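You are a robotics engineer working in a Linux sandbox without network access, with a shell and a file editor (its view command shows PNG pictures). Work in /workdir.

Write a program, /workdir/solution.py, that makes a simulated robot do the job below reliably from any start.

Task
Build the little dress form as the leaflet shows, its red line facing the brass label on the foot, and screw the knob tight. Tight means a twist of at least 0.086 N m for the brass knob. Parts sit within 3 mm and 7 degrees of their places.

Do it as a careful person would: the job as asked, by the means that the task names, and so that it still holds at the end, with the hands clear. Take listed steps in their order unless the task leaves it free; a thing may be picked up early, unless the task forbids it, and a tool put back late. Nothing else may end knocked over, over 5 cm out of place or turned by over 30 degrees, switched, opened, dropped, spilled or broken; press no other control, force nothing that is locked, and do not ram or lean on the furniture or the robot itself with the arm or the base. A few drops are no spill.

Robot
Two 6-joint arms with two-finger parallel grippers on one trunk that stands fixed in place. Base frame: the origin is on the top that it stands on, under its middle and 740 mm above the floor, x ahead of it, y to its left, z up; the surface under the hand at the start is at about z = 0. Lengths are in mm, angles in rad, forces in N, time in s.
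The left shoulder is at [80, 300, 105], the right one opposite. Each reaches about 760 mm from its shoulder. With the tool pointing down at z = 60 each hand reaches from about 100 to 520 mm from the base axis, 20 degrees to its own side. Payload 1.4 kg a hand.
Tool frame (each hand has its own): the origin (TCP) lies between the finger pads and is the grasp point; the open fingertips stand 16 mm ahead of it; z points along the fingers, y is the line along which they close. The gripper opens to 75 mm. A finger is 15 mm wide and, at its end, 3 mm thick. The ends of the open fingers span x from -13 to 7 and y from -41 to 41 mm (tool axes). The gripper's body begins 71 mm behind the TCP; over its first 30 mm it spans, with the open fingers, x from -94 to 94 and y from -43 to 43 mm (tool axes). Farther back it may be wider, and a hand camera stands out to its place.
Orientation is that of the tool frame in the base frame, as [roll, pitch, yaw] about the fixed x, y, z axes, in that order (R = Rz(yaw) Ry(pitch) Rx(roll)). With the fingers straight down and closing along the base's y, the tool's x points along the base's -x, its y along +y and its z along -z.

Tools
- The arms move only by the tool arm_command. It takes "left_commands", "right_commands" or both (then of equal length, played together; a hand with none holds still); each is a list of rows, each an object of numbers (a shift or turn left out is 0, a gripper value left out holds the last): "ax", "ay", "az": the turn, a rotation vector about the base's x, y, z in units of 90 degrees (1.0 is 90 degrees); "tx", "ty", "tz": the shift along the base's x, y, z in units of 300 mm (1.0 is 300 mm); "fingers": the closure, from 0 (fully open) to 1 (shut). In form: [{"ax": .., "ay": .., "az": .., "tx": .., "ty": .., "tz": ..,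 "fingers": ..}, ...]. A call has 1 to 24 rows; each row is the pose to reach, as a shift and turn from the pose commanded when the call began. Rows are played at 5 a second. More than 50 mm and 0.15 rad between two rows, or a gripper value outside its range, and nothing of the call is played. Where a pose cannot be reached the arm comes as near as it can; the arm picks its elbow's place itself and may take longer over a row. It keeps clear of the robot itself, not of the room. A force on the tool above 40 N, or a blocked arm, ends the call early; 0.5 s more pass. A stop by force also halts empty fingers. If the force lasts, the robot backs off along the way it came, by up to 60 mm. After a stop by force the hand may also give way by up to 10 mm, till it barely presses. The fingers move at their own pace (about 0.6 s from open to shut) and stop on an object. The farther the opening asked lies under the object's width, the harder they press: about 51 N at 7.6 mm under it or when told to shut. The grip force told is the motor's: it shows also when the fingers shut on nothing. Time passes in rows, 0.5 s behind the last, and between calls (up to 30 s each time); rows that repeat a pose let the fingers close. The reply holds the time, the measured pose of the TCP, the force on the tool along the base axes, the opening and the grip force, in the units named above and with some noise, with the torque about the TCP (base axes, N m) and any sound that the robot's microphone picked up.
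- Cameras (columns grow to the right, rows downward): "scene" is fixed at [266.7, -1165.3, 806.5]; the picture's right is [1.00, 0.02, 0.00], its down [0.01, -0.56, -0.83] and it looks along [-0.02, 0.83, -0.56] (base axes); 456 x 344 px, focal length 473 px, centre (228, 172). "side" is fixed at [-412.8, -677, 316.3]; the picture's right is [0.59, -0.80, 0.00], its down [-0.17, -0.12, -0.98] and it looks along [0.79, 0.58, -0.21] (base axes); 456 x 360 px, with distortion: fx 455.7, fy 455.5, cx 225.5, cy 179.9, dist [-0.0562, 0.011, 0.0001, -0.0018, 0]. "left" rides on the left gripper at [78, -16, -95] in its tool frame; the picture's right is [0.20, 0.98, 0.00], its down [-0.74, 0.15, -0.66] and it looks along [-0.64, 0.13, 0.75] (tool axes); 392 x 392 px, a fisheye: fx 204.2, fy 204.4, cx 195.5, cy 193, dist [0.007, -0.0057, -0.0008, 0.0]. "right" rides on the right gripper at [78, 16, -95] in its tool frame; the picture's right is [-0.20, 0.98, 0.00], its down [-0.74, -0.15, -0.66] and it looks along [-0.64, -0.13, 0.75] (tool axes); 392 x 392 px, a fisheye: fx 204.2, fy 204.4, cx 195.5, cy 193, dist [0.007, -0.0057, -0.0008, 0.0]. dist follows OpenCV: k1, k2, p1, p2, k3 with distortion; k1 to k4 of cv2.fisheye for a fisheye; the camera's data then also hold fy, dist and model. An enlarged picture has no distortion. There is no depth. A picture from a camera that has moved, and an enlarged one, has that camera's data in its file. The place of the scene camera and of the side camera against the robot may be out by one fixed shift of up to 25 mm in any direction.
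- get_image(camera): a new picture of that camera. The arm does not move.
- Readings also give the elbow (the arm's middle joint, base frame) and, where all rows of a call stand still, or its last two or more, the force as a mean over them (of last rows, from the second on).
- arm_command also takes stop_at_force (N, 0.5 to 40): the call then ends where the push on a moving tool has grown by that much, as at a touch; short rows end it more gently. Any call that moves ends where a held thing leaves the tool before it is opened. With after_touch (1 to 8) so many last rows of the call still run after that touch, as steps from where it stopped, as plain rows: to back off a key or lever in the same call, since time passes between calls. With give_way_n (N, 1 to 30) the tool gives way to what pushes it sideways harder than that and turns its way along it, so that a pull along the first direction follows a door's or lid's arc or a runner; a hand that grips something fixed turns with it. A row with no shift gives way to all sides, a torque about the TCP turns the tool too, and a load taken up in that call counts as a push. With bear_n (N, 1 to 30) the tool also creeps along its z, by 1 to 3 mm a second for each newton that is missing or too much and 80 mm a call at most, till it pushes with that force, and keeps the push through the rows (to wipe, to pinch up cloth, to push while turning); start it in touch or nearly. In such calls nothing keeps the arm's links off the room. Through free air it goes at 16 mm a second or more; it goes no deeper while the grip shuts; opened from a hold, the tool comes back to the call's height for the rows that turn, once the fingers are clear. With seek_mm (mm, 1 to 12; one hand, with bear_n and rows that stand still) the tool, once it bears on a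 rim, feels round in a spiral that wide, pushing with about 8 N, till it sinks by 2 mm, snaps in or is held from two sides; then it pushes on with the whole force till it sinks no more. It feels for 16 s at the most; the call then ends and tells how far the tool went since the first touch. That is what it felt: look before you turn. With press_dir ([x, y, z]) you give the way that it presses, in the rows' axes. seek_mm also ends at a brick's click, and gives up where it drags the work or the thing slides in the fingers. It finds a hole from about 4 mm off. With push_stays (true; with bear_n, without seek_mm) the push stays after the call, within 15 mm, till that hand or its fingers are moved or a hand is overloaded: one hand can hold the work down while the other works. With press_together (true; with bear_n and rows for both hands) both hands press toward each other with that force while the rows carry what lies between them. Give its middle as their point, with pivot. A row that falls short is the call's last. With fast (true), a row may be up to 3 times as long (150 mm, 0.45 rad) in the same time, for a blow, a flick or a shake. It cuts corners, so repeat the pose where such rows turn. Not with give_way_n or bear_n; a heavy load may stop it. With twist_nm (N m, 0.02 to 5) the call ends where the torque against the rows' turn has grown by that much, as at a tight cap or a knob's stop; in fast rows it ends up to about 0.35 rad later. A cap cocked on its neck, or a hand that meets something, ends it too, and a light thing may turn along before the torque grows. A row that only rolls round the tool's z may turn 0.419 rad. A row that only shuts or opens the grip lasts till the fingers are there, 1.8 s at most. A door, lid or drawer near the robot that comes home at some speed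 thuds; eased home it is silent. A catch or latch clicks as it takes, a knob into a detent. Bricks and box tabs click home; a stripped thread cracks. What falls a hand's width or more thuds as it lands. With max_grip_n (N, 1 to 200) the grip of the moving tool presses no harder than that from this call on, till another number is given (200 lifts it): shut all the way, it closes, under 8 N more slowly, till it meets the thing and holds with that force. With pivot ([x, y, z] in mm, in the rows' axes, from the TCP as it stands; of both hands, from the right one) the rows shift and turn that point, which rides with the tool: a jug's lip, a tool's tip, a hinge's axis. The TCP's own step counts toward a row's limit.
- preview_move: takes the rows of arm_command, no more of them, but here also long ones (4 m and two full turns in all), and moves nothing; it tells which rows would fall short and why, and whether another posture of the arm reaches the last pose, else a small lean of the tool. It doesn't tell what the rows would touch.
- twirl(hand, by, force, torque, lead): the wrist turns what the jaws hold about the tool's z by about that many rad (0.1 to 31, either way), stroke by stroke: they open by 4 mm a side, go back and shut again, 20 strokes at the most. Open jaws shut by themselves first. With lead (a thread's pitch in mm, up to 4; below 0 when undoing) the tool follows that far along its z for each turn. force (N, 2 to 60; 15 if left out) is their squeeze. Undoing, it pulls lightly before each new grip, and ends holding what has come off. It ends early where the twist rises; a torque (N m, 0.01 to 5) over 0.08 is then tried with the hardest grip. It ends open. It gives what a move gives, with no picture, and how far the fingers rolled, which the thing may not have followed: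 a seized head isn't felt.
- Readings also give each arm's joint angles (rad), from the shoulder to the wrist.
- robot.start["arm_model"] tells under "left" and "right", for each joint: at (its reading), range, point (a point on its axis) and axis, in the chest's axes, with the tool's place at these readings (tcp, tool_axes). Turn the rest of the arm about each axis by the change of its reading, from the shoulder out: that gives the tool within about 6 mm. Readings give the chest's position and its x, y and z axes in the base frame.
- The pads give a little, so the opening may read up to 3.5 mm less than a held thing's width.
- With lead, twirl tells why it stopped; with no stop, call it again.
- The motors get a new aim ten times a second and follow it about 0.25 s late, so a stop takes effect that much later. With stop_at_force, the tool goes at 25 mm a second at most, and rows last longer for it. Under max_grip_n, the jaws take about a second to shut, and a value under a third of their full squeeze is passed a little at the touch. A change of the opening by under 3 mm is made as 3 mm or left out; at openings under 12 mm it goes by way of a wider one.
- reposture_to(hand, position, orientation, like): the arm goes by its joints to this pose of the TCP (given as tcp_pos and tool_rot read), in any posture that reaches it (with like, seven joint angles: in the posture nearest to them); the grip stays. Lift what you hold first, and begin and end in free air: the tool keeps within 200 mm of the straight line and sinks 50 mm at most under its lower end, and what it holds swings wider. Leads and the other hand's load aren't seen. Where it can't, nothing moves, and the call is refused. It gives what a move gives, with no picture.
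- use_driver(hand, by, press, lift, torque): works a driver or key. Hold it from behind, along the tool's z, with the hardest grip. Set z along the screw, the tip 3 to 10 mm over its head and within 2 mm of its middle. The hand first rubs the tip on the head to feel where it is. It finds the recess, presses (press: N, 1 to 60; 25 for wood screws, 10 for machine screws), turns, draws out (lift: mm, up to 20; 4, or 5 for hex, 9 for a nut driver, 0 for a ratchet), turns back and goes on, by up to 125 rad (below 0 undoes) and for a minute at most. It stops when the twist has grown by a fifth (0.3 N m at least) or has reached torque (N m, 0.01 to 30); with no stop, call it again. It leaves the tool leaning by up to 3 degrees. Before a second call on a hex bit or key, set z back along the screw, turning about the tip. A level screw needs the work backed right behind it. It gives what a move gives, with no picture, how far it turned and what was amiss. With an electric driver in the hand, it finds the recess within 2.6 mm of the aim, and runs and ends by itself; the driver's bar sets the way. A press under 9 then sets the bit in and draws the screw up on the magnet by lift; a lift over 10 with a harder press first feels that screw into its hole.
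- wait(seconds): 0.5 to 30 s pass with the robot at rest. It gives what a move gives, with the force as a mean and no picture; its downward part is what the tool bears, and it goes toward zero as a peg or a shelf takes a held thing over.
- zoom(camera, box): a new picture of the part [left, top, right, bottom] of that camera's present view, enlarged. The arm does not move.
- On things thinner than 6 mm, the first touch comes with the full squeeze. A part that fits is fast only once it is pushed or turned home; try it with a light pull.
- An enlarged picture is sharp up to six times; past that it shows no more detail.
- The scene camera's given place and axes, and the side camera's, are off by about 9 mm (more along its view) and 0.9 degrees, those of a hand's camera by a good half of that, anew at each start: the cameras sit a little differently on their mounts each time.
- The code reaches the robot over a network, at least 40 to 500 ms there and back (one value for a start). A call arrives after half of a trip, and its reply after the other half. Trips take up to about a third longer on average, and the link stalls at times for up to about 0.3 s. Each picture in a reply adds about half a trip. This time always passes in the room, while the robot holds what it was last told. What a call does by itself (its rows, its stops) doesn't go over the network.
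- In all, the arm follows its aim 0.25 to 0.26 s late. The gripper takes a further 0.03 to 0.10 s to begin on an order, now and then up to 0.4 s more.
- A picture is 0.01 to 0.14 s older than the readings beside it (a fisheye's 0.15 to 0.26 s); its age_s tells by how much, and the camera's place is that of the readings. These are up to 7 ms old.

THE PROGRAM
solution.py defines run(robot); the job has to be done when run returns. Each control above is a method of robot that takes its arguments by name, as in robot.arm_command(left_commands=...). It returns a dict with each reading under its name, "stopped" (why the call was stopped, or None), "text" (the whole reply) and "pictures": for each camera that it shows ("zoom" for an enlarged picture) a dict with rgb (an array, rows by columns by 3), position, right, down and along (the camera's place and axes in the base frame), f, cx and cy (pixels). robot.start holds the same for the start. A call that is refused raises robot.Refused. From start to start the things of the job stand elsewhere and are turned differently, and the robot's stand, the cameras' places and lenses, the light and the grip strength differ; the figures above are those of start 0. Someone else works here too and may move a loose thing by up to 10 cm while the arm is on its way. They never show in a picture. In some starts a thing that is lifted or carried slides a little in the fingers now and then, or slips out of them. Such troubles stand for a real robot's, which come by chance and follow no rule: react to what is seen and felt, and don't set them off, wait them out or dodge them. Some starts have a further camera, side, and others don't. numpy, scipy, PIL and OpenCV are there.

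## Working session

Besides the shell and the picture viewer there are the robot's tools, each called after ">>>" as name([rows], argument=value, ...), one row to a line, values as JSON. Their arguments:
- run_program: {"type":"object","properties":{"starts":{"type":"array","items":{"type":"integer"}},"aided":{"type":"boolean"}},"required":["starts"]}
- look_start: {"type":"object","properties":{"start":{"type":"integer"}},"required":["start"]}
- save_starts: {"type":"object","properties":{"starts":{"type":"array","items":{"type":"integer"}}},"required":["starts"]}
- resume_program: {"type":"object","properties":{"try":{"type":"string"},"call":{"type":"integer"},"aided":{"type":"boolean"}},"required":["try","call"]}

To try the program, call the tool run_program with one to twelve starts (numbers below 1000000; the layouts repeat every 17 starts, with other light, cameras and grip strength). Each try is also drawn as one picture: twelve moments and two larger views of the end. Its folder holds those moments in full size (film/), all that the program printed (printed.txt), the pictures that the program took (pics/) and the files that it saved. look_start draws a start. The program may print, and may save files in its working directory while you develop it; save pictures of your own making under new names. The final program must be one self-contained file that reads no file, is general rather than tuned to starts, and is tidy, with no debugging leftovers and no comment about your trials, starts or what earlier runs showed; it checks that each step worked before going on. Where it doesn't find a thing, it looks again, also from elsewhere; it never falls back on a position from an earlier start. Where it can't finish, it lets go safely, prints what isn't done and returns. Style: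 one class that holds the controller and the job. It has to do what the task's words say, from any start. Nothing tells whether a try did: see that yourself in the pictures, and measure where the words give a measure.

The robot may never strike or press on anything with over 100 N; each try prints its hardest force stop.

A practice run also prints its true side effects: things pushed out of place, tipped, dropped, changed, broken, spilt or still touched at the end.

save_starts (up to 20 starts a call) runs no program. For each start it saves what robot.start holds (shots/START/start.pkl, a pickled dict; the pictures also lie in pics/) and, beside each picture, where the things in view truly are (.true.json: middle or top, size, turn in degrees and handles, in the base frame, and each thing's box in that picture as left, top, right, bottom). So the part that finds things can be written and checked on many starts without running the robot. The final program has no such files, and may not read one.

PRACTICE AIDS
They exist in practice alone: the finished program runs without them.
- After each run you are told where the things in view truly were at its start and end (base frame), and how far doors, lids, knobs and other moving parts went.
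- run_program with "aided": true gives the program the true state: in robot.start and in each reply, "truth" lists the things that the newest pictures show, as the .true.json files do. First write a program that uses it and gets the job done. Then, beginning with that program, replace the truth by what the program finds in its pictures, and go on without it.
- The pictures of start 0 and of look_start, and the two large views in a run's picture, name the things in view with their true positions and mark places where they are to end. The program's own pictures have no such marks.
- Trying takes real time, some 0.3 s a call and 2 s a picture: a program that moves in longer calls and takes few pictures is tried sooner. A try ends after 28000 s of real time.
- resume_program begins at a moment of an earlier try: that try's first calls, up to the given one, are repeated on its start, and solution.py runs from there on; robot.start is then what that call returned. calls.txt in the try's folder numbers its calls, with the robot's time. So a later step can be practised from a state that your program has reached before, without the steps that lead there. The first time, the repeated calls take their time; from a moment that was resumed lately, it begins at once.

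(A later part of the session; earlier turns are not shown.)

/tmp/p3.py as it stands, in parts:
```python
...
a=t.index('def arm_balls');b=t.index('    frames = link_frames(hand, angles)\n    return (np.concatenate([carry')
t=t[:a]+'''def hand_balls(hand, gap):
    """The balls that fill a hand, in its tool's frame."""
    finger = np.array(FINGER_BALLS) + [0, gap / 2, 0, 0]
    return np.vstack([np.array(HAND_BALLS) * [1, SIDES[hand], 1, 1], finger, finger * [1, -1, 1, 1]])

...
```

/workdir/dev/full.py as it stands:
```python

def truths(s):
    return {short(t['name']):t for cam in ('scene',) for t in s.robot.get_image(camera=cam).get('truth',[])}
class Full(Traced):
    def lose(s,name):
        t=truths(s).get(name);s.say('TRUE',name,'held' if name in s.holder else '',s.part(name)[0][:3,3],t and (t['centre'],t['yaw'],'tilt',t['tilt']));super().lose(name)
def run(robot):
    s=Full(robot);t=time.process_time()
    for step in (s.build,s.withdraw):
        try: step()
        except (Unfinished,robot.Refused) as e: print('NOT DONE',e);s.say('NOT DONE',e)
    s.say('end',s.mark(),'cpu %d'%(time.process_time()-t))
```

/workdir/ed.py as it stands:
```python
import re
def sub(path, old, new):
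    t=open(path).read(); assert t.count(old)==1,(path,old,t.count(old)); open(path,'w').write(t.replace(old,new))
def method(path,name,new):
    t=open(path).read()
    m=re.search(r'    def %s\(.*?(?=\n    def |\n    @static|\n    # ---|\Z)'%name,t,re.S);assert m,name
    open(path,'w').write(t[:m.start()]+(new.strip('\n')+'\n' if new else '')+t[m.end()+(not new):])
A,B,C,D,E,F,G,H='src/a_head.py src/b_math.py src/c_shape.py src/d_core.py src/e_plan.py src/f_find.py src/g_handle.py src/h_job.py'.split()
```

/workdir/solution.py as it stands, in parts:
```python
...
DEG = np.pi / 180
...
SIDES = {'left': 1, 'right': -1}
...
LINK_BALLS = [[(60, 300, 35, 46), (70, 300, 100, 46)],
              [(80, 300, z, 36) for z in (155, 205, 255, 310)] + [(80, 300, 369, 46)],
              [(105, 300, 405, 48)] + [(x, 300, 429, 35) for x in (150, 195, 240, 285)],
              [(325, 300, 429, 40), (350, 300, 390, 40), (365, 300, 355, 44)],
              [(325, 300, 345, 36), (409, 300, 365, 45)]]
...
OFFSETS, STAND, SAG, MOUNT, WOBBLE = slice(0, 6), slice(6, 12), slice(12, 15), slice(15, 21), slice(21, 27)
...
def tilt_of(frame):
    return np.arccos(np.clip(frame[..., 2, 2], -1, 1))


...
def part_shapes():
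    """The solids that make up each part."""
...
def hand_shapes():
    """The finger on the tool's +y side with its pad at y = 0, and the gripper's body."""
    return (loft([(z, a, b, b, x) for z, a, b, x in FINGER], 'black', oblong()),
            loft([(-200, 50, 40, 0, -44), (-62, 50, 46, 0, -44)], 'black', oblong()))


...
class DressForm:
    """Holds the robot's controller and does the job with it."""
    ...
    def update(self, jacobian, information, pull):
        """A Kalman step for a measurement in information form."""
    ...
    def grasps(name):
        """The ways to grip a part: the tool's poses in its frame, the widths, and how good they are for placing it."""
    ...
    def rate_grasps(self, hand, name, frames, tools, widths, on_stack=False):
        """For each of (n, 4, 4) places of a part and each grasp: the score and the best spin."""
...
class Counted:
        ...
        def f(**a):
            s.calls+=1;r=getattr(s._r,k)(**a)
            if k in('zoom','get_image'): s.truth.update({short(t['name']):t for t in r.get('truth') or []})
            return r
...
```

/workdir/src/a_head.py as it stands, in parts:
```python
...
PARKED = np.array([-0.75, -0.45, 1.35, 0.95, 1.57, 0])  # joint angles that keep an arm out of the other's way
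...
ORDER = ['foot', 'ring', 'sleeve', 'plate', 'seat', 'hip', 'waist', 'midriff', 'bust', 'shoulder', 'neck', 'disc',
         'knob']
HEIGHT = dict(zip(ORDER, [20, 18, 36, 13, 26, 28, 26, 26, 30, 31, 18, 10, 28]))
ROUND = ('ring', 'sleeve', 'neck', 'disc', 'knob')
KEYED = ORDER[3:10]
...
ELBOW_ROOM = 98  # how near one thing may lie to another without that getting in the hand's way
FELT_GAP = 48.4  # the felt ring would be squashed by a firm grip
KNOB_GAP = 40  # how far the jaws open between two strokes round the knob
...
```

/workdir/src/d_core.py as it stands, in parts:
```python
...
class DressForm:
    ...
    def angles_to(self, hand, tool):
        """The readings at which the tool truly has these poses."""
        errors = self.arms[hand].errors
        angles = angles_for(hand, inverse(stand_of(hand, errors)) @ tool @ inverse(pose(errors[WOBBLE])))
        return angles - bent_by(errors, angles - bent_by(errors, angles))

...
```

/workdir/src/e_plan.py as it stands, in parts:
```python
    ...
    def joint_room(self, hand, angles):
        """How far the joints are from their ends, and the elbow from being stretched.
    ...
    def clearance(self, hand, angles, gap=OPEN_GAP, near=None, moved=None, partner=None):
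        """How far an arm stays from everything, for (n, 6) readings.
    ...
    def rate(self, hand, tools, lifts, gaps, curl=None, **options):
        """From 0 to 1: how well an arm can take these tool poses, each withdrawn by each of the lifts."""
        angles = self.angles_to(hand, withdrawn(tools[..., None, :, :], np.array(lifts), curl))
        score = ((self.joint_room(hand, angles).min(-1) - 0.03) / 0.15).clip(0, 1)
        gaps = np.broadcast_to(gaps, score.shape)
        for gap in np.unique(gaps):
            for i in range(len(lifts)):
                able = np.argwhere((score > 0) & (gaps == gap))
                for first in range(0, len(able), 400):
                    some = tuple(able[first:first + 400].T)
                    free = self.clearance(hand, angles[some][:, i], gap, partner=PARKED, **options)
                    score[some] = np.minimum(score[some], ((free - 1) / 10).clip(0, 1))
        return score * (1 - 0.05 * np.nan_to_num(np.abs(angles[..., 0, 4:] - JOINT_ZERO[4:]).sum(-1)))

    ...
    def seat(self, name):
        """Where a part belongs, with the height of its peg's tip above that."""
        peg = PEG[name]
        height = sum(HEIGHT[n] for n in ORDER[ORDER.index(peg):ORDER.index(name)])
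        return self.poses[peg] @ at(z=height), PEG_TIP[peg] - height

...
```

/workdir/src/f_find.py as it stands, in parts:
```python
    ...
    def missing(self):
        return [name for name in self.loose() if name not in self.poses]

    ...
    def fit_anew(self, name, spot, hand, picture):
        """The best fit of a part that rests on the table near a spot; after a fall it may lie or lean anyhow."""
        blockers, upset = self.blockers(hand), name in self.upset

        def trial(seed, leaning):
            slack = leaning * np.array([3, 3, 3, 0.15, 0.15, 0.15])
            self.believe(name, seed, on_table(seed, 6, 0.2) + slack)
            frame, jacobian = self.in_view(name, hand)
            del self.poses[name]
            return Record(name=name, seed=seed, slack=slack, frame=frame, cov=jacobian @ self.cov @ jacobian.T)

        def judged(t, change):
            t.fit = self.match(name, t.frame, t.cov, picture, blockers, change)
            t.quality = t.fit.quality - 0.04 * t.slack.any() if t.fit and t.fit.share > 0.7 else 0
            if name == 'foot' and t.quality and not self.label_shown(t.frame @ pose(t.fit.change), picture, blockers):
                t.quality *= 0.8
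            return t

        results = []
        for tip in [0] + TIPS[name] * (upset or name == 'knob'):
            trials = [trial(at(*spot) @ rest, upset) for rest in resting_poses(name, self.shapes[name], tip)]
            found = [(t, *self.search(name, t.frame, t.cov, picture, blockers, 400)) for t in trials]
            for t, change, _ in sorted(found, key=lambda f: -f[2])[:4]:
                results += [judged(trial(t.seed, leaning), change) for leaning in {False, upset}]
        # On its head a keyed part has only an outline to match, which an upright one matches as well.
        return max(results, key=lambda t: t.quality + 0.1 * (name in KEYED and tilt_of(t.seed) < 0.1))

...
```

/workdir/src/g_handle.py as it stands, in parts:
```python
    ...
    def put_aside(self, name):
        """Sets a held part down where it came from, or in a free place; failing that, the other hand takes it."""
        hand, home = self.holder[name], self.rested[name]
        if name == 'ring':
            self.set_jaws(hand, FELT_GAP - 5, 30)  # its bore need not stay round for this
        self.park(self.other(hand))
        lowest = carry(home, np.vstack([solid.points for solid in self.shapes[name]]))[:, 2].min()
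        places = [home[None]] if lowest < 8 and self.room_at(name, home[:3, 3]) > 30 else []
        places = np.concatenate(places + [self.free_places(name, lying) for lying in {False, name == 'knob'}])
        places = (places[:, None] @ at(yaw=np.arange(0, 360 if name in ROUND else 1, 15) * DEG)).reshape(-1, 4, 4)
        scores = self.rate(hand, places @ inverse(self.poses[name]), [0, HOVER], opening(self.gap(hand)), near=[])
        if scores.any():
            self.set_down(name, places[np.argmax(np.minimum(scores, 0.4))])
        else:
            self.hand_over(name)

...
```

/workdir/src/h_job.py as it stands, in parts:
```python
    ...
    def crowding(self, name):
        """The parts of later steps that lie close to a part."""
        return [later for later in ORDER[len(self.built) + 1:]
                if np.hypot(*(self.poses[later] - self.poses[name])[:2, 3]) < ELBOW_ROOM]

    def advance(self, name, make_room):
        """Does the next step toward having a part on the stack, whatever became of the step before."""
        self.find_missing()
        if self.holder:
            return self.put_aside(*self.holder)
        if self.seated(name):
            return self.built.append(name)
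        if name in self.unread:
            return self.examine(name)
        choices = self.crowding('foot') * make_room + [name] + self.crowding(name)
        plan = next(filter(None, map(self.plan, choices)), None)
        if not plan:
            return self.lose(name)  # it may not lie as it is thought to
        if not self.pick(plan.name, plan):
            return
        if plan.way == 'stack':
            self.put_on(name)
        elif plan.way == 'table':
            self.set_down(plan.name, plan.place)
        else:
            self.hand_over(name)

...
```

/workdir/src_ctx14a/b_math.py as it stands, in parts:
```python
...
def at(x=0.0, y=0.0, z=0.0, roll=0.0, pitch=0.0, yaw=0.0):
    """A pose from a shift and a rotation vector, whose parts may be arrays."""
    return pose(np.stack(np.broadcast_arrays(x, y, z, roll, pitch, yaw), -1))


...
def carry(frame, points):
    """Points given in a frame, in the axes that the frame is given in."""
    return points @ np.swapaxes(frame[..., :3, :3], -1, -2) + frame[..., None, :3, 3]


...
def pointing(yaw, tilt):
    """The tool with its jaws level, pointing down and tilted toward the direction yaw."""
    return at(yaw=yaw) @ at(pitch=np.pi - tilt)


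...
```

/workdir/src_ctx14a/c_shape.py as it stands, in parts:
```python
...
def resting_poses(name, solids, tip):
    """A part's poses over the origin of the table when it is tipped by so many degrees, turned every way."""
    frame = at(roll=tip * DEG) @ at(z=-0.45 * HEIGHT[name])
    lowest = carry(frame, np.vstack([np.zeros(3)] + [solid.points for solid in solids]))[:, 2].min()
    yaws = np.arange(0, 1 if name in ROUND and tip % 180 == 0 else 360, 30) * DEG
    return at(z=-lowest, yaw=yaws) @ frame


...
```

View /workdir/v/a.png

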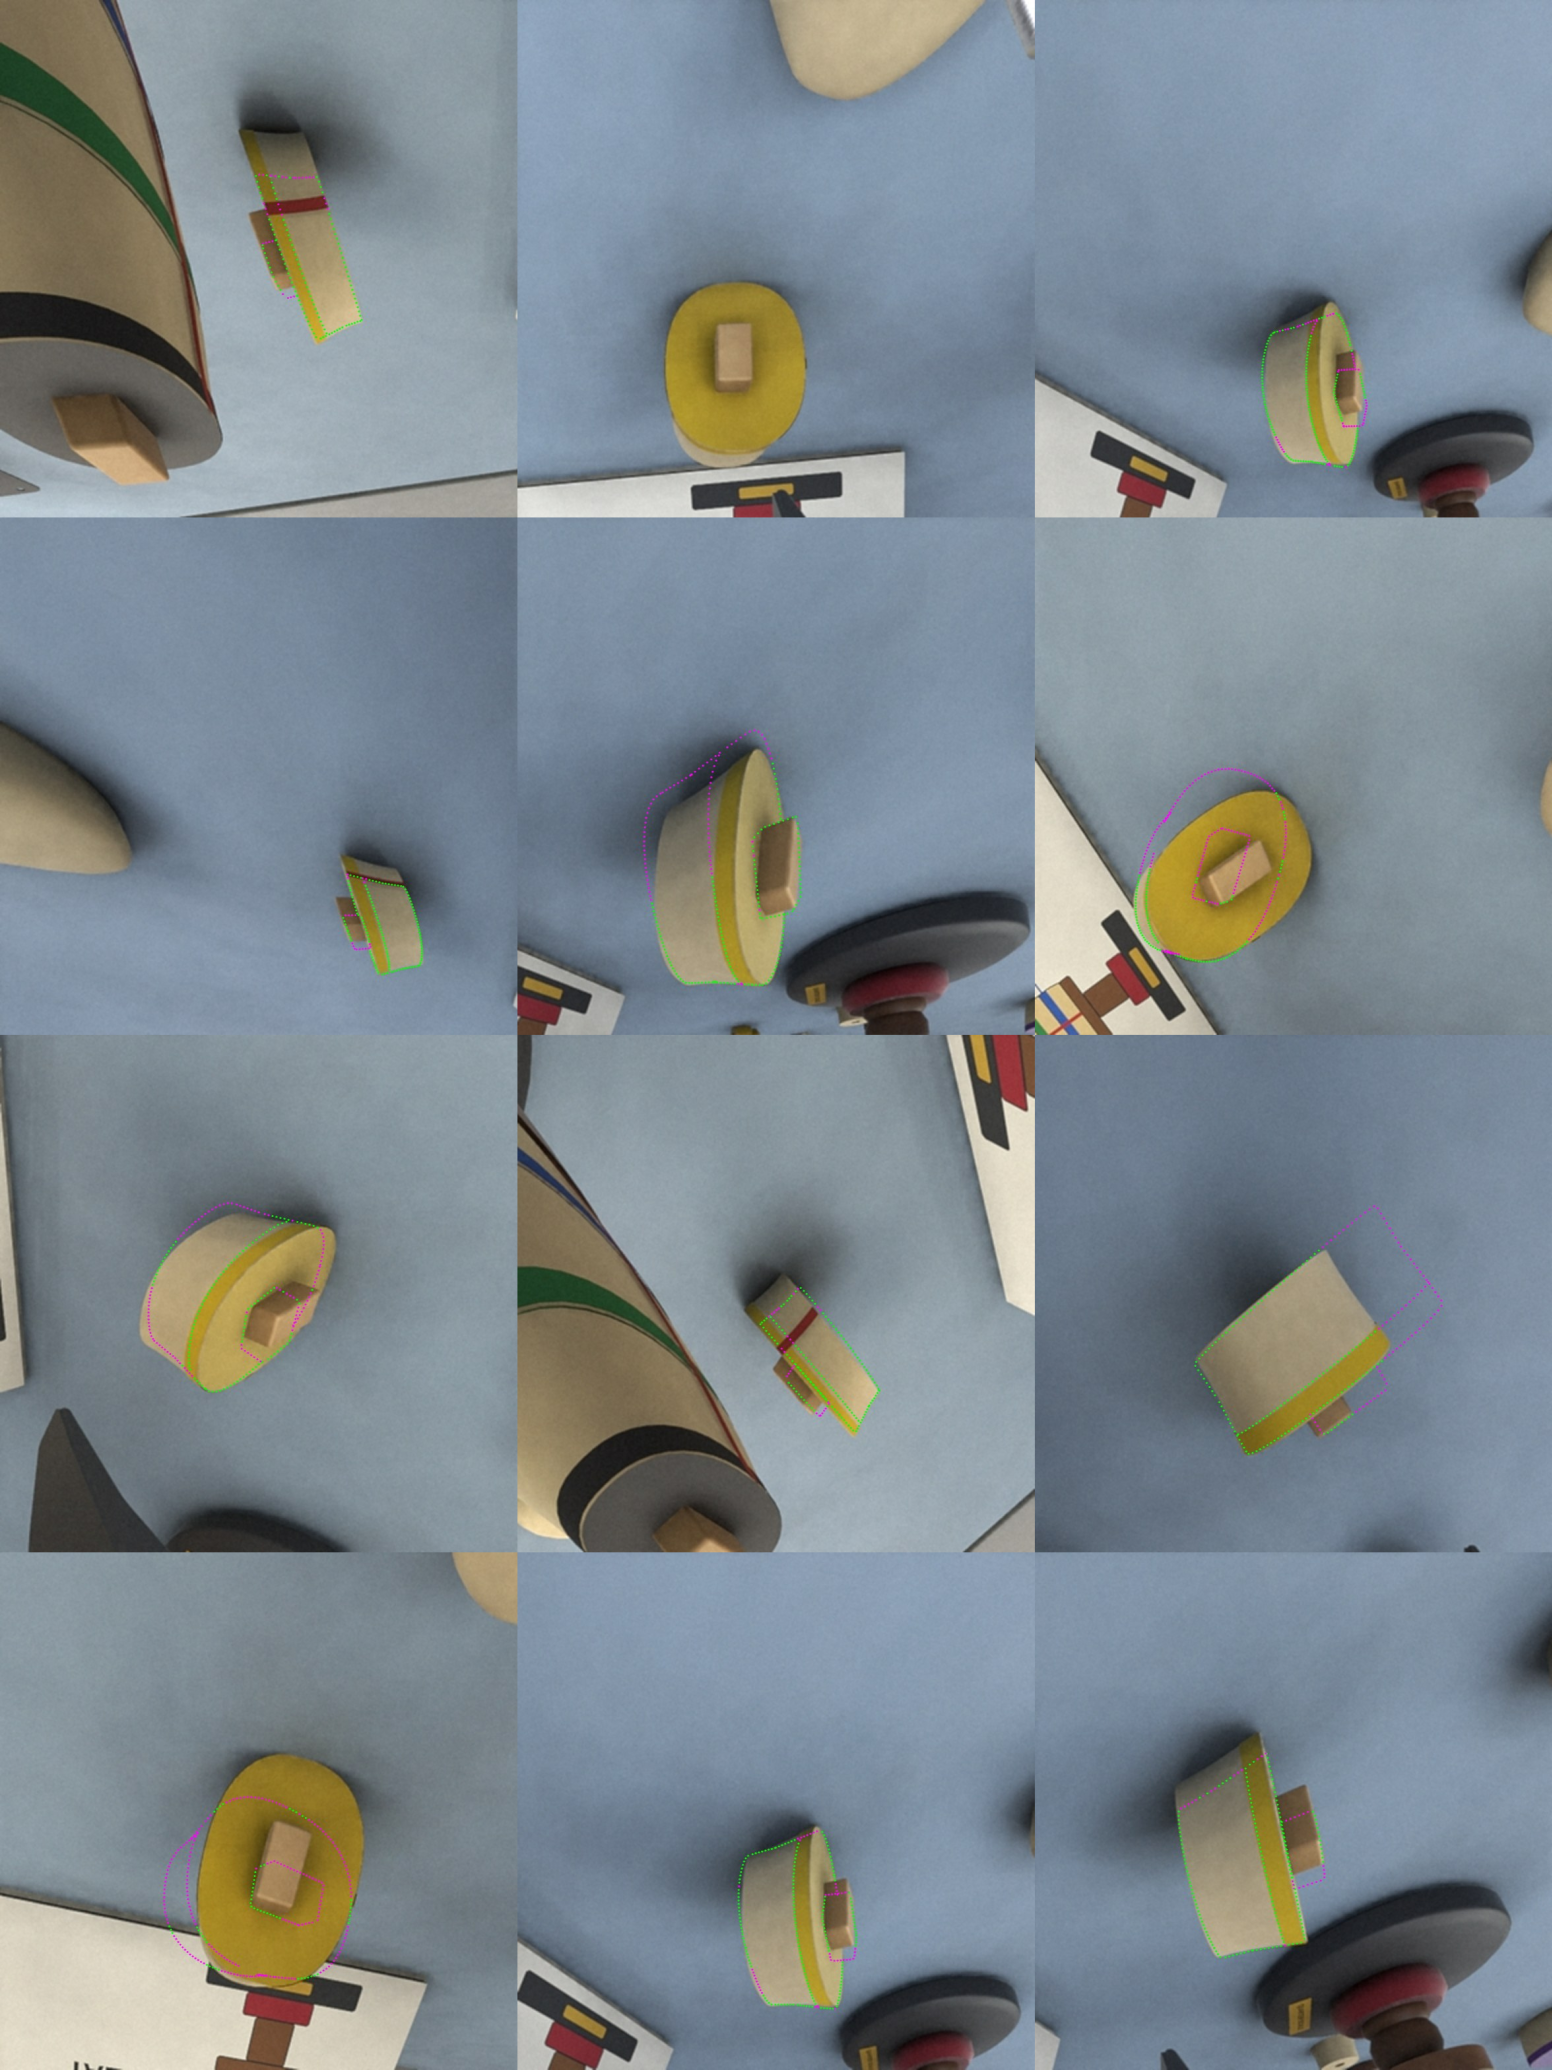

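```bash
cd /workdir && sed -n 1,16p t42.py; ./mk; cat > t51.py <<'E'
import re,zlib,pickle,sys
exec(open('solution.py').read())
def load(run,start,call):
    s=DressForm.__new__(DressForm);s.shapes=part_shapes();s.finger,s.palm=hand_shapes()
    s.__dict__.update(pickle.loads(zlib.decompress(open('runs/%03d_start%d/state%d.pkl'%(run,start,call),'rb').read()))[1])
    s.reading={'left_finger_gap':75,'right_finger_gap':75};return s
if __name__=='__main__':
    np.set_printoptions(precision=2,suppress=True,linewidth=170)
    s=load(70,122,911);print(s.cards);print({h:a.errors[STAND] for h,a in s.arms.items()})
    g=s.grasps('neck');f=s.poses['neck']
    def best():
        o=[]
        for h in SIDES:
            sc,sp=s.rate_grasps(h,'neck',f[None],g.tools,g.widths);k=sc[0].argmax();o.append((h,round(sc[0,k],2),round(180-tilt_of(g.tools[k])/DEG),round(sp[0,k]/DEG)))
        return o
    print(best());c=s.cards;s.cards=[];print('nocards',best());s.cards=c
    LINK_BALLS[4][1]=(325,300,345,36);print('noball',best())
E
python t51.py; grep 'plan neck\|map_t' runs/069_start105/log.txt | cut -c1-250
```

```text
import sys,pickle,zlib,numpy as np
exec(open('solution.py').read().split('import time')[0])
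np.set_printoptions(precision=3,suppress=True,linewidth=160)
def load(run,start,call):
    s=DressForm.__new__(DressForm);s.shapes=part_shapes();s.finger,s.palm=hand_shapes()
    c,d=pickle.loads(zlib.decompress(open('runs/%03d_start%d/state%d.pkl'%(run,start,call),'rb').read()));s.__dict__.update(d)
    s.reading={'left_finger_gap':40,'right_finger_gap':40};return s
if __name__=='__main__':
    for c in (804,854,901,964):
        s=load(66,98,c);print(s.arms['right'].lag, s.arms['right'].errors[:15])
    for h in SIDES: s.arms[h].angles=PARKED
    for hand in SIDES:
        for tilt in (80,70,90,60):
            tools = at(z=KNOB_GRIP) @ pointing(np.arange(180, -180, -5) * DEG, tilt * DEG) @ at(z=-9)
            r=s.rate(hand, s.at_knob(tools), [-5, 5], KNOB_GAP, near=ORDER[-4:-1], moved='knob')
            for a,b in runs_of(r>.5):
[(np.int64(559), np.int64(-195), np.int64(-105)), (np.int64(562), np.int64(-108), np.int64(-21)), (np.int64(568), np.int64(-24), np.int64(63)), (np.int64(562), np.int64(219), np.int64(312)), (np.int64(562), np.int64(309), np.int64(402)), (np.int64(559), np.int64(399), np.int64(489)), (np.int64(559), np.int64(486), np.int64(576)), (np.int64(559), np.int64(573), np.int64(663)), (np.int64(574), np.int64(660), np.int64(750))]
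{'left': array([-31.76,  -7.23,   2.07,   0.  ,  -0.01,   0.  ]), 'right': array([ 7.6 , -6.36, -1.35,  0.  , -0.01,  0.  ])}
[('left', np.float64(0.0), 177, 0), ('right', np.float64(0.0), 177, 0)]
nocards [('left', np.float64(0.0), 177, 0), ('right', np.float64(0.0), 177, 0)]
noball [('left', np.float64(0.0), 177, 0), ('right', np.float64(0.0), 177, 0)]
    82  map_table 747 [[559, -186, -99], [565, -102, -18], [571, -21, 63], [571, 228, 318], [571, 315, 405], [571, 402, 492], [571, 489, 579], [571, 576, 663], [577, 660, 747]]
  1193 plan neck #761 [552.54 162.84   0.03] left tilt 48 w 29 score 0.36 stack False
```

```bash
cd /workdir && cat > t52.py <<'E'
from t51 import *
np.set_printoptions(precision=2,suppress=True,linewidth=170)
s=load(70,122,911);g=s.grasps('neck');f=s.poses['neck'];h='left'
print({n:p[:2,3] for n,p in s.poses.items() if n not in s.built[1:]},s.holder,s.missing())
for hand in SIDES:
  for tilt in range(30,80,6):
    o=[]
    for yaw in (-45,-30,-15,0,15,30,45,60):
        t=at(*f[:3,3])@at(z=12)@pointing(yaw*DEG,tilt*DEG)@at(z=-9)
        a=s.angles_to(hand,at(z=[0,20,40])@t);jr=s.joint_room(hand,a).min()
        c=s.clearance(hand,a,51,near=[],moved='neck',partner=PARKED).min() if jr>-1 else -99
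        o.append('%5.2f/%3d'%(jr,c))
    print(hand,tilt,*o)
E
python t52.py
```

```text
{'neck': array([549.26, 154.51]), 'disc': array([299.07, 333.1 ]), 'knob': array([317.97,  22.4 ]), 'foot': array([195.61, 241.23])} {} []
left 30  0.20/-30  0.23/-30  0.24/-31  0.23/-34  0.20/-39  0.15/-45  0.02/-46 -9.00/-99
left 36  0.27/-22  0.29/-21  0.30/-23  0.29/-27  0.27/-34  0.21/-39  0.12/-50 -9.00/-99
left 42  0.32/-15  0.35/-15  0.36/-17  0.35/-21  0.32/-29  0.26/-37  0.17/-48 -9.00/-99
left 48  0.36/-10  0.40/-10  0.41/-12  0.40/-16  0.37/-24  0.31/-36  0.21/-45 -9.00/-99
left 54  0.41/-10  0.44/-10  0.45/-10  0.44/-13  0.41/-22  0.35/-34  0.24/-44 -9.00/-99
left 60  0.44/-25  0.48/-25  0.49/-25  0.48/-25  0.44/-25  0.38/-32  0.27/-43 -9.00/-99
left 66  0.47/-39  0.51/-39  0.52/-39  0.51/-39  0.47/-39  0.41/-39  0.30/-43 -9.00/-99
left 72  0.50/-54  0.54/-54  0.55/-54  0.54/-54  0.50/-54  0.44/-54  0.33/-54 -9.00/-99
left 78  0.52/-68  0.56/-68  0.57/-68  0.56/-68  0.52/-68  0.47/-68  0.28/-68 -9.00/-99
right 30 -9.00/-99 -9.00/-99 -9.00/-99 -9.00/-99 -9.00/-99 -9.00/-99 -9.00/-99 -9.00/-99
right 36 -9.00/-99 -9.00/-99 -9.00/-99 -9.00/-99 -9.00/-99 -9.00/-99 -9.00/-99 -9.00/-99
right 42 -9.00/-99 -9.00/-99 -9.00/-99 -9.00/-99 -9.00/-99 -9.00/-99 -9.00/-99 -9.00/-99
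right 48 -9.00/-99 -9.00/-99 -9.00/-99 -9.00/-99 -9.00/-99 -9.00/-99  0.01/  4 -9.00/-99
right 54 -9.00/-99 -9.00/-99 -9.00/-99 -9.00/-99  0.06/-10  0.13/-10  0.14/-10  0.11/-10
right 60 -9.00/-99 -9.00/-99 -9.00/-99 -9.00/-99  0.17/-25  0.21/-25  0.21/-25  0.18/-25
right 66 -9.00/-99 -9.00/-99 -9.00/-99  0.10/-39  0.23/-39  0.26/-39  0.26/-39  0.23/-39
right 72 -9.00/-99 -9.00/-99 -9.00/-99  0.17/-54  0.27/-54  0.30/-54  0.30/-54  0.27/-54
right 78 -9.00/-99 -9.00/-99 -9.00/-99  0.22/-68  0.31/-68  0.33/-68  0.32/-68  0.29/-68
```

```bash
cd /workdir && cat > p3.py <<'E'
from ed import *
sub(C,'''    frame = at(roll=tip * DEG) @ at(z=-0.45 * HEIGHT[name])
    lowest = carry(frame, np.vstack([np.zeros(3)] + [solid.points for solid in solids]))[:, 2].min()
    yaws = np.arange(0, 1 if name in ROUND and tip % 180 == 0 else 360, 30) * DEG
    return at(z=-lowest, yaw=yaws) @ frame
''','''    rolled = np.arange(0, 180 if name in KEYED and 0 < tip < 135 else 1, 45) * DEG  # it may rest anywhere on its rim
    frames = at(roll=tip * DEG) @ at(z=-0.45 * HEIGHT[name], yaw=rolled)
    lowest = carry(frames, np.vstack([np.zeros(3)] + [solid.points for solid in solids]))[..., 2].min(1)
    yaws = np.arange(0, 1 if name in ROUND and tip % 180 == 0 else 360, 30) * DEG
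    return (at(z=-lowest, yaw=yaws[:, None]) @ frames).reshape(-1, 4, 4)
''')
sub(F,"sorted(found, key=lambda f: -f[2])[:4]:","sorted(found, key=lambda f: -f[2])[:max(4, len(found) // 6)]:")
sub(E,'''        """From 0 to 1: how well an arm can take these tool poses, each withdrawn by each of the lifts."""
''','''        """From 0 to 1: how well an arm can take these tool poses, each withdrawn by each of the lifts.

        Poses that leave no margin at all score no more than LAST_RESORT.
        """
''')
sub(E,"score = ((self.joint_room(hand, angles).min(-1) - 0.03) / 0.15).clip(0, 1)","score = np.interp(self.joint_room(hand, angles).min(-1), [0.014, 0.03, 0.18], [0, LAST_RESORT, 1])")
sub(E,"((free - 1) / 10).clip(0, 1))","np.interp(free, [-5, 1, 11], [0, LAST_RESORT, 1]))")
sub(A,"FELT_GAP = 48.4","LAST_RESORT = 0.005  # the score of a pose that only just works\nFELT_GAP = 48.4")
sub(G,"if scores.any():","if scores.max(initial=0) > LAST_RESORT:")
sub(H,'''    def advance(self''','''    def shut_off(self):
        """The parts that the hands would hardly get at in their turn, as the stack grows in the way."""
        poses, found = self.poses, []
        self.poses = dict(poses)
        for name in ORDER[len(self.built):]:
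            grasps, frame = self.grasps(name), poses[name][None]
            if all(self.rate_grasps(hand, name, frame, grasps.tools, grasps.widths)[0].max() < 0.2 for hand in SIDES):
                found.append(name)
            self.poses[name] = self.seat(name)[0]
        self.poses = poses
        return found

    def choose(self, name, make_room):
        """The plan to follow now: for a part that would be in the way or shut off later, or else for the one due."""
        early = self.crowding('foot') + (self.shut_off() if name == 'plate' else []) if make_room else []
        plans = []
        for plan in filter(None, map(self.plan, early + [name] + self.crowding(name))):
            if plan.score > 0.05:
                return plan
            plans += [plan] * (plan.name == name)
        return plans[0] if plans else None

    def advance(self''')
sub(H,'''        choices = self.crowding('foot') * make_room + [name] + self.crowding(name)
        plan = next(filter(None, map(self.plan, choices)), None)
''','''        plan = self.choose(name, make_room)
''')
E
PYTHONPATH=. python p3.py; ./mk; cat > t53.py <<'E'
from t51 import *
import time
np.set_printoptions(precision=2,suppress=True,linewidth=170)
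for c,n in((911,'neck'),(311,'plate')):
    s=load(70,122,c);t=time.time();print(s.shut_off(),time.time()-t);p=s.choose(n,True);print(p.name,p.way,p.hand,p.score,180-tilt_of(p.grip)/DEG,p.place[:2,3],time.time()-t)
E
python t53.py; cat mkr
```

```text
['neck'] 0.28131842613220215
neck table right 0.0015500398570476646 51.000000000106695 [330. -90.] 0.5991649627685547
['neck'] 0.5810470581054688
neck table left 0.7460278905489091 33.000000000150806 [ 330. -180.] 1.5655887126922607
#!/bin/bash
# mkr RUN START CALL files...
d=$(printf 'runs/%03d_start%s' $1 $2); c=$3; shift 3
./mk "$@"; echo "STATE='$(base64 -w0 $d/state$c.pkl)'" >> solution.py
```

```bash
cd /workdir && ./mkr 70 116 474 dev/tools.py dev/trace.py dev/full.py
```

```text
(no output)
```

>>> resume_program(try="070_start116", call=474, aided=true)

```text
start 116: the program ran to its end; ended at 2205 s after 926 calls; force stops 0; side effects: none; picture: runs/071_start116/film.png
truly, at the start (base frame, mm): iron foot middle [392.0, 109.0, 42.0], turned 81.0 degrees; felt ring middle [175.0, 79.0, 9.0], turned -136.0 degrees; turned sleeve middle [479.0, -9.0, 18.0], turned -49.0 degrees; oval plate middle [259.0, -217.0, 11.0], turned -134.0 degrees; seat section middle [387.0, 436.0, 18.0], turned 118.0 degrees; hip section middle [403.0, -275.0, 19.0], turned -78.0 degrees; waist section middle [204.0, 191.0, 18.0], turned 70.0 degrees; midriff section middle [464.0, -88.0, 18.0], turned 176.0 degrees; bust section middle [268.0, 364.0, 20.0], turned -109.0 degrees; shoulder section middle [294.0, -47.0, 36.0], turned -25.0 degrees; neck section middle [424.0, 230.0, 9.0], turned 68.0 degrees; neck disc middle [410.0, 319.0, 5.0], turned -122.0 degrees; leaflet middle [571.0,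 523.0, 133.0], turned -89.0 degrees; figure card middle [634.0, -91.0, 120.0], turned -91.0 degrees
truly, at the end (base frame, mm): iron foot middle [392.0, 109.0, 42.0], turned 81.0 degrees; felt ring middle [392.0, 110.0, 29.0], turned -164.0 degrees; oval plate middle [392.0, 109.0, 85.0], turned -100.0 degrees; seat section middle [389.0, 110.0, 104.0], turned 80.0 degrees; hip section middle [389.0, 110.0, 131.0], turned 78.0 degrees; waist section middle [390.0, 109.0, 158.0], turned 79.0 degrees; midriff section middle [392.0, 109.0, 184.0], turned 80.0 degrees; bust section middle [394.0, 109.0, 212.0], turned 81.0 degrees; shoulder section middle [393.0, 109.0, 258.0], turned 80.0 degrees; neck section middle [391.0, 109.0, 262.0], turned 29.0 degrees; neck disc middle [390.0, 109.0, 276.0], turned -136.0 degrees; brass knob middle [391.0, 109.0, 295.0], turned -112.0 degrees
```

```bash
cd /workdir; ./sm 071; head -60 runs/071_start116/log.txt | cut -c1-160; ./mkr 70 122 911 dev/tools.py dev/trace.py dev/full.py
```

```text
== 116:   2205  end #1400 cpu 76 |  SOUND x2, STOPPED x2, lose knob x3, lose midriff x1, move! x2, pick! x1, put_aside x1, rock x2, still_held! x3,
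  inspect twists [-0.2 -0.6 -2.1 -1.5  0.2  0.9  0.3] [-0.66  0.46] max 0.8 knob 168 true [0.19 1.01] max 1.3 yaws [-1, -1, -3, -2, -1, 0, -1]
   704  put_aside midriff #474
   706   set_down midriff #475
          p139 r foot 0.98
   718    TRUE midriff held [462.31 -87.51  40.11] ([422.0, -79.0, 32.0], 144.0, 'tilt', 83)
   718    lose midriff #481
   721    still_held FAILED midriff
        p140 r shou 1.00
        p141 r <midr 444,-105 q0.85 t89L>
   724  examine midriff #486
         p142 r midr 0.72
   735   front midriff -1 sq -0.92 d 154 [0.01 0.01] [15 15] [] []
   735  plan midriff #489 [437.27 -79.84  29.  ] left tilt 39 w 50 score 0.51 table [240.  90.]
   735  pick midriff #489
   746   arrive right [-7.38  6.91  4.59]
   754   arrive left [-6.16 -3.5  -2.85]
         p143 l shou 1.00 foot 0.69 midr 0.83 neck 0.92
   756   arrive left [ 0.12  1.77 -7.97]
         p144 l midr 1.00
         p145 l midr 1.00
   764   gap 48.8 26.5
        p146 l midr 1.00
   766  set_down midriff #505
         p147 l foot 0.99 shou 0.98 bust 0.82 neck 0.98 disc 1.00 knob 0.94
         p148 l midr 1.00
   780   press (4, 2)  7.6 [ -42.38  145.87 -166.29   -0.36   -0.79  -51.75] F [-0.3, 0.2, 2.5]
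   785  plan midriff #516 [240.  90.   0.] left tilt 33 w 22 score 0.68 stack False
   785  pick midriff #516
   787   arrive right [ 5.82 -4.84 -8.42]
         p149 l foot 0.89 midr 0.89 shou 0.99 neck 0.96 knob 1.00
         p150 l midr 0.96
         p151 l midr 0.96
   805   gap 21.0 26.3
        p152 l midr 0.95
   807  put_on midriff #530
         p153 l foot 1.00 neck 0.97 disc 1.00 knob 0.89
         p154 l midr 0.96
         p155 l midr 0.96 wais 1.00 midr 0.96 wais 1.00
         p156 r midr 0.99 wais 0.96 midr 1.00 wais 0.96
   821   watch True [-0.8  -0.1  37.47  0.02  0.43 -0.24] F [-0.7, 1.4, -1.0] yawerr midriff 1
   827   press (2, 2)  4.6 [ 0.44  0.47 11.04  0.13 -0.02  0.14] F [2.3, -0.7, 0.9]
   834   press (2, 2)  5.4 [ 0.34 -0.07 12.55  0.16  0.05  0.16] F [2.2, -0.5, 1.1]
         p157 l midr 0.97 wais 0.95 midr 0.97 wais 0.94
         p158 r midr 0.87 wais 0.93 midr 0.89 wais 0.95
   834   watch True [-0.25 -0.59 12.41 -0.    0.03 -0.08] F [2.2, -0.5, 1.1] yawerr midriff -0
   836   press (3, 2)  8.4 [ 0.13 -0.    4.01  0.14 -0.01 -0.12] F [3.1, -1.9, 1.6]
   837   press (2, 3)  3.9 [-0.48  0.26  0.11  0.   -0.03 -0.06] F [2.0, -1.2, 2.2]
         p159 l wais 1.00 midr 0.95
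         p160 r wais 0.98 midr 0.97
   842   seated True [-0.35  0.2   0.14 -0.49 -0.12 -0.02]
   842  examine bust #556
   849   arrive right [-5.25  2.99  6.32]
         p161 l bust 0.97
   853   front bust 1 sq -0.92 d 162 [0.45 0.5 ] [10 10] [] []
   853  plan bust #560 [276.11 368.93  -0.01] left tilt 21 w 58 score 0.54 table [240.  90.]
   853  pick bust #560
   856   arrive right [ 3.49 -7.95 -6.83]
         p162 l bust 0.86 disc 1.00
         p163 l bust 0.96
         p164 l bust 0.95
   874   gap 56.8 26.6
```

>>> resume_program(try="070_start122", call=911, aided=true)

```text
start 122: the program ran to its end; ended at 3049 s after 1121 calls; force stops 0; side effects: none; picture: runs/072_start122/film.png
truly, at the start (base frame, mm): iron foot middle [221.0, 195.0, 42.0], turned -150.0 degrees; felt ring middle [489.0, 79.0, 9.0], turned -88.0 degrees; turned sleeve middle [468.0, 207.0, 18.0], turned 9.0 degrees; oval plate middle [223.0, 24.0, 11.0], turned 8.0 degrees; seat section middle [257.0, 469.0, 18.0], turned 86.0 degrees; hip section middle [421.0, -103.0, 19.0], turned -77.0 degrees; waist section middle [398.0, 93.0, 18.0], turned -102.0 degrees; midriff section middle [161.0, -173.0, 18.0], turned -85.0 degrees; bust section middle [379.0, 211.0, 20.0], turned -117.0 degrees; shoulder section middle [280.0, -279.0, 36.0], turned 5.0 degrees; neck section middle [552.0, 155.0, 9.0], turned 63.0 degrees; neck disc middle [305.0, 336.0, 5.0], turned -30.0 degrees; brass knob middle [308.0, 18.0, 11.0], turned 32.0 degrees; leaflet middle [665.0, 429.0, 133.0], turned -90.0 degrees; figure card middle [652.0, -71.0, 120.0], turned -96.0 degrees
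truly, at the end (base frame, mm): iron foot middle [201.0, 245.0, 42.0], turned -171.0 degrees; felt ring middle [201.0, 246.0, 29.0], turned -46.0 degrees; turned sleeve middle [201.0, 246.0, 56.0], turned 26.0 degrees; oval plate middle [201.0, 245.0, 85.0], turned 9.0 degrees; seat section middle [201.0, 243.0, 104.0], turned -171.0 degrees; hip section middle [201.0, 243.0, 131.0], turned -173.0 degrees; waist section middle [202.0, 244.0, 158.0], turned -173.0 degrees; midriff section middle [201.0, 245.0, 184.0], turned -173.0 degrees; bust section middle [201.0, 247.0, 212.0], turned -173.0 degrees; shoulder section middle [201.0, 246.0, 258.0], turned -171.0 degrees; neck section middle [201.0, 244.0, 262.0], turned -104.0 degrees; neck disc middle [202.0, 244.0, 276.0], turned 7.0 degrees; brass knob middle [202.0, 244.0, 295.0], turned -116.0 degrees
```

```bash
cd /workdir; ./sm 072; head -30 runs/072_start122/log.txt | cut -c1-160
```

```text
== 122:   3049 end #2032 cpu 80 |  align! x1, hand_over x6, lower! x2, put_aside x4, rock x1, take_view! x8,
 inspect twists [-0.3  0.  -1.8 -1.7 -1.7 -1.6 -0.4] [-0.52  1.03] max 1.1 knob 55 true [-0.16  1.01] max 1.0 yaws [0, 0, -2, -2, -2, -2, 0]
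  1356 plan neck #911 [549.26 154.51   0.03] right tilt 51 w 29 score 0.00 table [330. -90.]
  1356 pick neck #911
  1364  arrive right [ 8.97  1.74 11.32]
        p232 r neck 0.99
        p233 r neck 1.00
        p234 r neck 1.00
  1374  gap 24.7 28.4
       p235 r neck 1.00
  1375 set_down neck #923
        p236 r knob 0.96
        p237 r neck 1.00
  1386  press (4, 2)  7.7 [ -43.87  352.83 -254.27   -0.15    0.41   -0.9 ] F [-1.0, -0.1, 3.4]
  1390 plan neck #933 [330. -90.   0.] left tilt 39 w 29 score 0.10 hand False
  1390 pick neck #933
  1407  arrive left [-7.6  -0.09 -7.18]
        p238 l neck 0.98
        p239 l neck 0.98
        p240 l neck 0.97
  1418  gap 25.5 25.3
       p241 l neck 0.99
  1420 hand_over neck #948
  1420  meeting onward 0 w 29 tilt 174 at [368.12 124.67 177.28]
  1423  arrive right [-5.36  4.03  4.43]
        p242 l neck 1.00
        p243 l neck 1.00
        p244 r neck 1.00
        p245 l neck 1.00
        p246 r neck 1.00
        p247 l neck 1.00
        p248 r neck 1.00
```

```bash
cd /workdir && grep -v '^ *p[0-9]\|arrive' runs/072_start122/log.txt | cut -c1-150 | head -120
```

```text
  1356 plan neck #911 [549.26 154.51   0.03] right tilt 51 w 29 score 0.00 table [330. -90.]
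  1356 pick neck #911
  1374  gap 24.7 28.4
  1375 set_down neck #923
  1386  press (4, 2)  7.7 [ -43.87  352.83 -254.27   -0.15    0.41   -0.9 ] F [-1.0, -0.1, 3.4]
  1390 plan neck #933 [330. -90.   0.] left tilt 39 w 29 score 0.10 hand False
  1390 pick neck #933
  1418  gap 25.5 25.3
  1420 hand_over neck #948
  1420  meeting onward 0 w 29 tilt 174 at [368.12 124.67 177.28]
  1452  gap 25.8 28.4
  1460 put_aside neck #970
  1463  hand_over neck #971
  1463   meeting onward 1 w 29 tilt 63 at [413.92  50.3  214.14]
  1486   gap 25.1 28.1
  1494   put_on neck #991
  1509    watch True [ 3.37  2.44 64.93 -0.47  0.79  1.01] F [0.6, -0.1, 0.1] 
  1516    press (2, 2)  3.8 [-0.65  0.01 41.86 -0.03 -0.07 -0.13] F [0.1, -0.8, 0.8]
  1521    press (2, 2)  4.4 [ 0.7  -0.39 42.8   0.07  0.18  0.2 ] F [0.0, 0.4, 1.2]
  1526    press (2, 2)  4.7 [ 0.64  0.62 42.36  0.58 -0.59  0.12] F [0.5, 0.2, 1.0]
  1533    press (2, 2)  6.8 [ 0.93  0.36 42.02  0.23 -0.48 -0.1 ] F [0.0, -0.6, 1.0]
  1537    watch True [-0.73  2.23 48.97  0.42  0.25  0.16] F [0.0, -0.6, 0.9] 
  1551    watch True [-0.34  0.07 47.67 -0.26  0.34  0.37] F [-0.5, -0.6, 0.8] 
  1563    press (2, 2)  4.4 [ 0.25 -0.57 41.54  0.14 -0.46  0.27] F [0.0, -0.3, 1.3]
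  1563    watch True [ 0.35  0.95 42.05  0.27 -0.43  0.47] F [0.0, -0.3, 1.3] 
  1569    press (2, 2)  5.8 [ 1.48  0.16 42.25  0.2  -0.2  -0.07] F [-0.8, 1.8, 0.5]
  1572    watch True [ 1.57  1.58 46.98 -0.14  0.4  -0.15] F [0.3, 0.3, 1.1] 
  1579    press (2, 2)  5.7 [ 1.45 -0.22 41.23  0.14 -0.46  0.13] F [0.2, -0.6, 1.3]
  1584    press (2, 2)  3.7 [ 0.61  0.56 40.66  0.36 -0.51 -0.12] F [-0.1, 0.7, 0.0]
  1584    watch True [ 0.47  1.78 41.19  0.46 -0.36 -0.07] F [-0.1, 0.7, 0.0] 
  1590    press (2, 2)  5.4 [ 2.06  0.32 42.04  0.15 -0.7   0.08] F [0.4, -0.8, 1.0]
  1598    watch True [-2.67 -0.26 49.78  0.2   0.59  0.03] F [1.3, -0.4, 1.4] 
  1602    press (2, 2)  6.7 [ 2.2   0.31 41.07  0.35 -0.39 -0.13] F [-0.4, 0.2, 0.9]
  1608    press (2, 2)  5.5 [ 2.36  0.63 41.38  0.37 -0.89 -0.25] F [0.2, -0.5, 1.1]
  1617    press (2, 2)  4.3 [ 0.96  0.49 41.43  0.35 -0.55  0.19] F [-0.4, 0.1, 1.3]
  1623    align FAILED neck
  1625 put_aside neck #1088
  1632  hand_over neck #1090
  1632   meeting onward 0 w 29 tilt 126 at [291.85  29.22 152.56]
  1661   gap 26.2 27.2
  1670 put_aside neck #1112
  1673  hand_over neck #1113
  1673   meeting onward 1 w 29 tilt 63 at [ 322.34 -187.62  203.13]
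  1702   gap 25.1 27.8
  1711   put_on neck #1135
  1728    watch True [-2.33 -0.07 56.96  0.35  0.31  0.52] F [-0.4, -1.2, -1.1] 
  1736    press (2, 2)  4.7 [-0.47 -0.37 42.43 -0.11 -0.05 -0.12] F [0.9, -0.2, 0.6]
  1741    press (2, 2)  5.1 [ 0.55 -0.06 42.15  0.04  0.16 -0.33] F [-0.1, -0.2, 1.1]
  1741    watch True [ 0.4   1.5  43.07  0.12  0.25  0.05] F [-0.1, -0.2, 1.1] 
  1749    press (2, 2)  5.3 [ 0.44  0.37 41.87  0.24 -0.06  0.13] F [0.4, -0.9, 1.7]
  1749    watch True [ 0.54  1.25 42.17  0.27 -0.03  0.23] F [0.4, -0.9, 1.7] 
  1754    watch True [-8.4  -3.34 51.88 -0.48  2.71  0.15] F [1.0, 0.0, 1.3] 
  1769    press (2, 2)  6.3 [ 0.61 -0.03 42.06 -0.11  0.1  -0.13] F [0.4, -0.1, 1.9]
  1769    watch True [ 0.43  0.23 42.02 -0.22  0.2  -0.07] F [0.4, -0.1, 1.9] 
  1771    press (3, 2)  8.0 [ 1.79 -0.28 33.93 -0.2  -0.37  0.04] F [0.0, 0.5, 0.2]
  1773    press (6, 3)  18.8 [ 4.29  1.42 14.88  0.29 -1.08 -0.38] F [0.3, 1.3, 1.3]
  1775    glide False [] F [0.2, 0.9, 0.7]
  1775    glide False [] F [0.2, 0.9, 0.7]
  1775    glide False [] F [0.2, 0.9, 0.7]
  1776    seated True [-0.36  0.41  0.21 -0.28 -0.21 -0.02]
  1776 plan disc #1184 [299.16 333.02  -0.03] left tilt 6 w 31 score 0.10 hand False
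  1776 pick disc #1184
  1801  gap 30.0 27.9
  1803 hand_over disc #1198
  1803  meeting onward 0 w 31 tilt 117 at [291.47 -96.   130.74]
  1831  gap 28.5 28.4
  1840 put_aside disc #1219
  1843  hand_over disc #1220
  1843   meeting onward 1 w 31 tilt 63 at [401.72 -87.14 151.54]
  1865   gap 29.6 27.6
  1875   put_on disc #1239
  1890    watch True [-17.35  -5.48  41.36  -1.19   4.6   -4.75] F [0.3, -2.1, -1.3] 
  1896    press (2, 2)  4.8 [ 0.6   0.24 23.72 -0.1   0.02 -0.24] F [0.9, 0.3, 1.5]
  1901    press (2, 2)  3.3 [ 0.17  0.39 25.1  -0.16  0.35 -0.51] F [0.7, 0.6, 0.7]
  1901    watch True [ 0.95  1.33 25.19 -0.2   0.35  0.66] F [0.7, 0.6, 0.7] 
  1912    watch True [ 0.71  0.71 30.37 -0.14  0.35  0.97] F [-0.6, -0.4, -0.2] 
  1916    press (2, 2)  4.1 [ 0.23 -0.02 25.62 -0.15  0.49 -0.34] F [-0.9, 1.6, 1.5]
  1916    watch True [-0.69  0.54 26.67 -0.1   0.63 -0.46] F [-0.9, 1.6, 1.5] 
  1921    press (2, 2)  3.3 [-0.79 -0.   24.98  0.26  0.29  0.06] F [-0.1, 0.2, 1.2]
  1933    watch True [ 0.17  1.6  29.14 -0.14 -0.04 -0.61] F [-0.2, 0.7, 1.6] 
  1939    press (2, 2)  4.8 [ 0.36 -0.3  24.27 -0.06  0.25 -0.3 ] F [0.7, 0.7, 1.4]
  1939    watch True [ 0.31  0.38 24.77 -0.04  0.42 -0.25] F [0.7, 0.7, 1.4] 
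  1942    press (3, 2)  1.9 [-0.86  2.45 23.03  0.25  1.97 -0.84] F [0.0, 0.9, 2.7]
  1942    watch True [ 0.91  1.51 22.48  0.52  2.74  0.6 ] F [0.0, 0.9, 2.7] 
  1942    lower FAILED disc
  1947    watch True [ 1.05  3.57 26.42  1.14  1.42 -1.36] F [0.3, 0.2, 0.7] 
  1963    press (2, 2)  4.7 [ 0.6   0.77 24.83  0.09  0.19 -0.32] F [-1.2, 0.9, 1.6]
  1963    watch True [ 1.56  0.28 24.56 -0.36  0.21 -0.47] F [-1.2, 0.9, 1.6] 
  1974    press (2, 2)  2.8 [-2.23 -1.04 25.72 -0.07  0.47  0.18] F [0.4, -0.9, 1.3]
  1978    press (2, 2)  3.6 [-0.42  0.09 24.1   0.06 -0.33 -0.19] F [-0.2, -0.2, 1.6]
  1978    watch True [ 0.81  0.77 23.86 -0.11 -0.44 -0.68] F [-0.2, -0.2, 1.6] 
  1984    press (2, 2)  4.0 [-1.11 -0.46 25.8  -0.11  0.15 -0.22] F [-0.1, -1.7, 1.7]
  1991    press (2, 2)  3.9 [-0.83 -0.42 24.69 -0.15  0.27  0.02] F [0.0, -0.2, 1.7]
  1991    watch True [ 0.09 -0.16 24.87 -0.26  0.33 -0.26] F [0.0, -0.2, 1.7] 
  1993    press (3, 2)  7.5 [-0.91 -0.79 17.34 -0.2   0.41 -0.24] F [0.7, 0.6, 1.9]
  1994    glide True [ 0.65  1.41 16.01  0.31 -0.03 -0.15] F [0.8, 1.0, 1.3]
  1996    press (6, 3)  15.2 [-1.04  0.66  0.92  0.42  0.1   0.3 ] F [0.0, -0.7, 2.7]
  1997    glide False [] F [-0.7, 1.2, 1.7]
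  1997    glide False [] F [-0.7, 1.2, 1.7]
  1997    glide False [] F [-0.7, 1.2, 1.7]
  1998    seated True [ 0.29  0.57  0.26  0.37  0.76 -0.8 ]
  1998 plan knob #1339 [317.78  22.44  10.61] left tilt 69 w 22 score 0.68 table [233.7  -10.91]
  1998 pick knob #1339
  2027  gap 20.9 29.4
  2029 set_down knob #1354
  2047  press (4, 2)  8.0 [  24.19  254.52 -269.22   64.05  -63.3    -0.27] F [-0.2, 0.7, 3.1]
  2051 plan knob #1365 [233.7  -10.91  10.71] right tilt 84 w 22 score 0.96 stack False
  2051 pick knob #1365
  2076  gap 20.5 28.4
  2078 put_on knob #1381
  2088  take_view FAILED left
  2088  watch True [-0.83 -0.75 30.37  0.62 -0.37  0.06] F [0.7, 1.4, -0.3] 
  2096  press (2, 2)  4.6 [ 0.15  0.74 15.4   0.03  0.02 -0.14] F [0.9, 2.6, 0.4]
  2106  press (2, 2)  3.5 [-0.47  0.55 17.29 -0.08 -0.08  0.02] F [0.7, 2.8, 1.0]
  2106  watch True [ 0.11  0.1  16.9  -0.09 -0.1   0.16] F [0.7, 2.8, 1.0] 
  2111  press (2, 2)  4.3 [-0.35  0.18 16.62 -0.12  0.22 -0.11] F [-0.1, 2.3, 0.9]
  2116  press (2, 2)  5.1 [ 0.19 -0.91 13.3   0.06  0.07  0.02] F [1.0, 3.0, 1.2]
  2124  press (2, 2)  7.3 [-1.    0.55 13.45  0.29 -0.19 -0.1 ] F [0.6, 2.2, 0.5]
  2128  press (2, 2)  4.2 [-0.19  0.19 12.61  0.24 -0.08 -0.03] F [0.5, 2.6, 1.0]
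  2128  watch True [ 0.17 -0.44 11.86  0.11 -0.19  0.08] F [0.5, 2.6, 1.0] 
```

```bash
cd /workdir && ./mk && awk 'length>120' solution.py; ./mk dev/tools.py dev/trace.py dev/full.py
```

```text
(no output)
```

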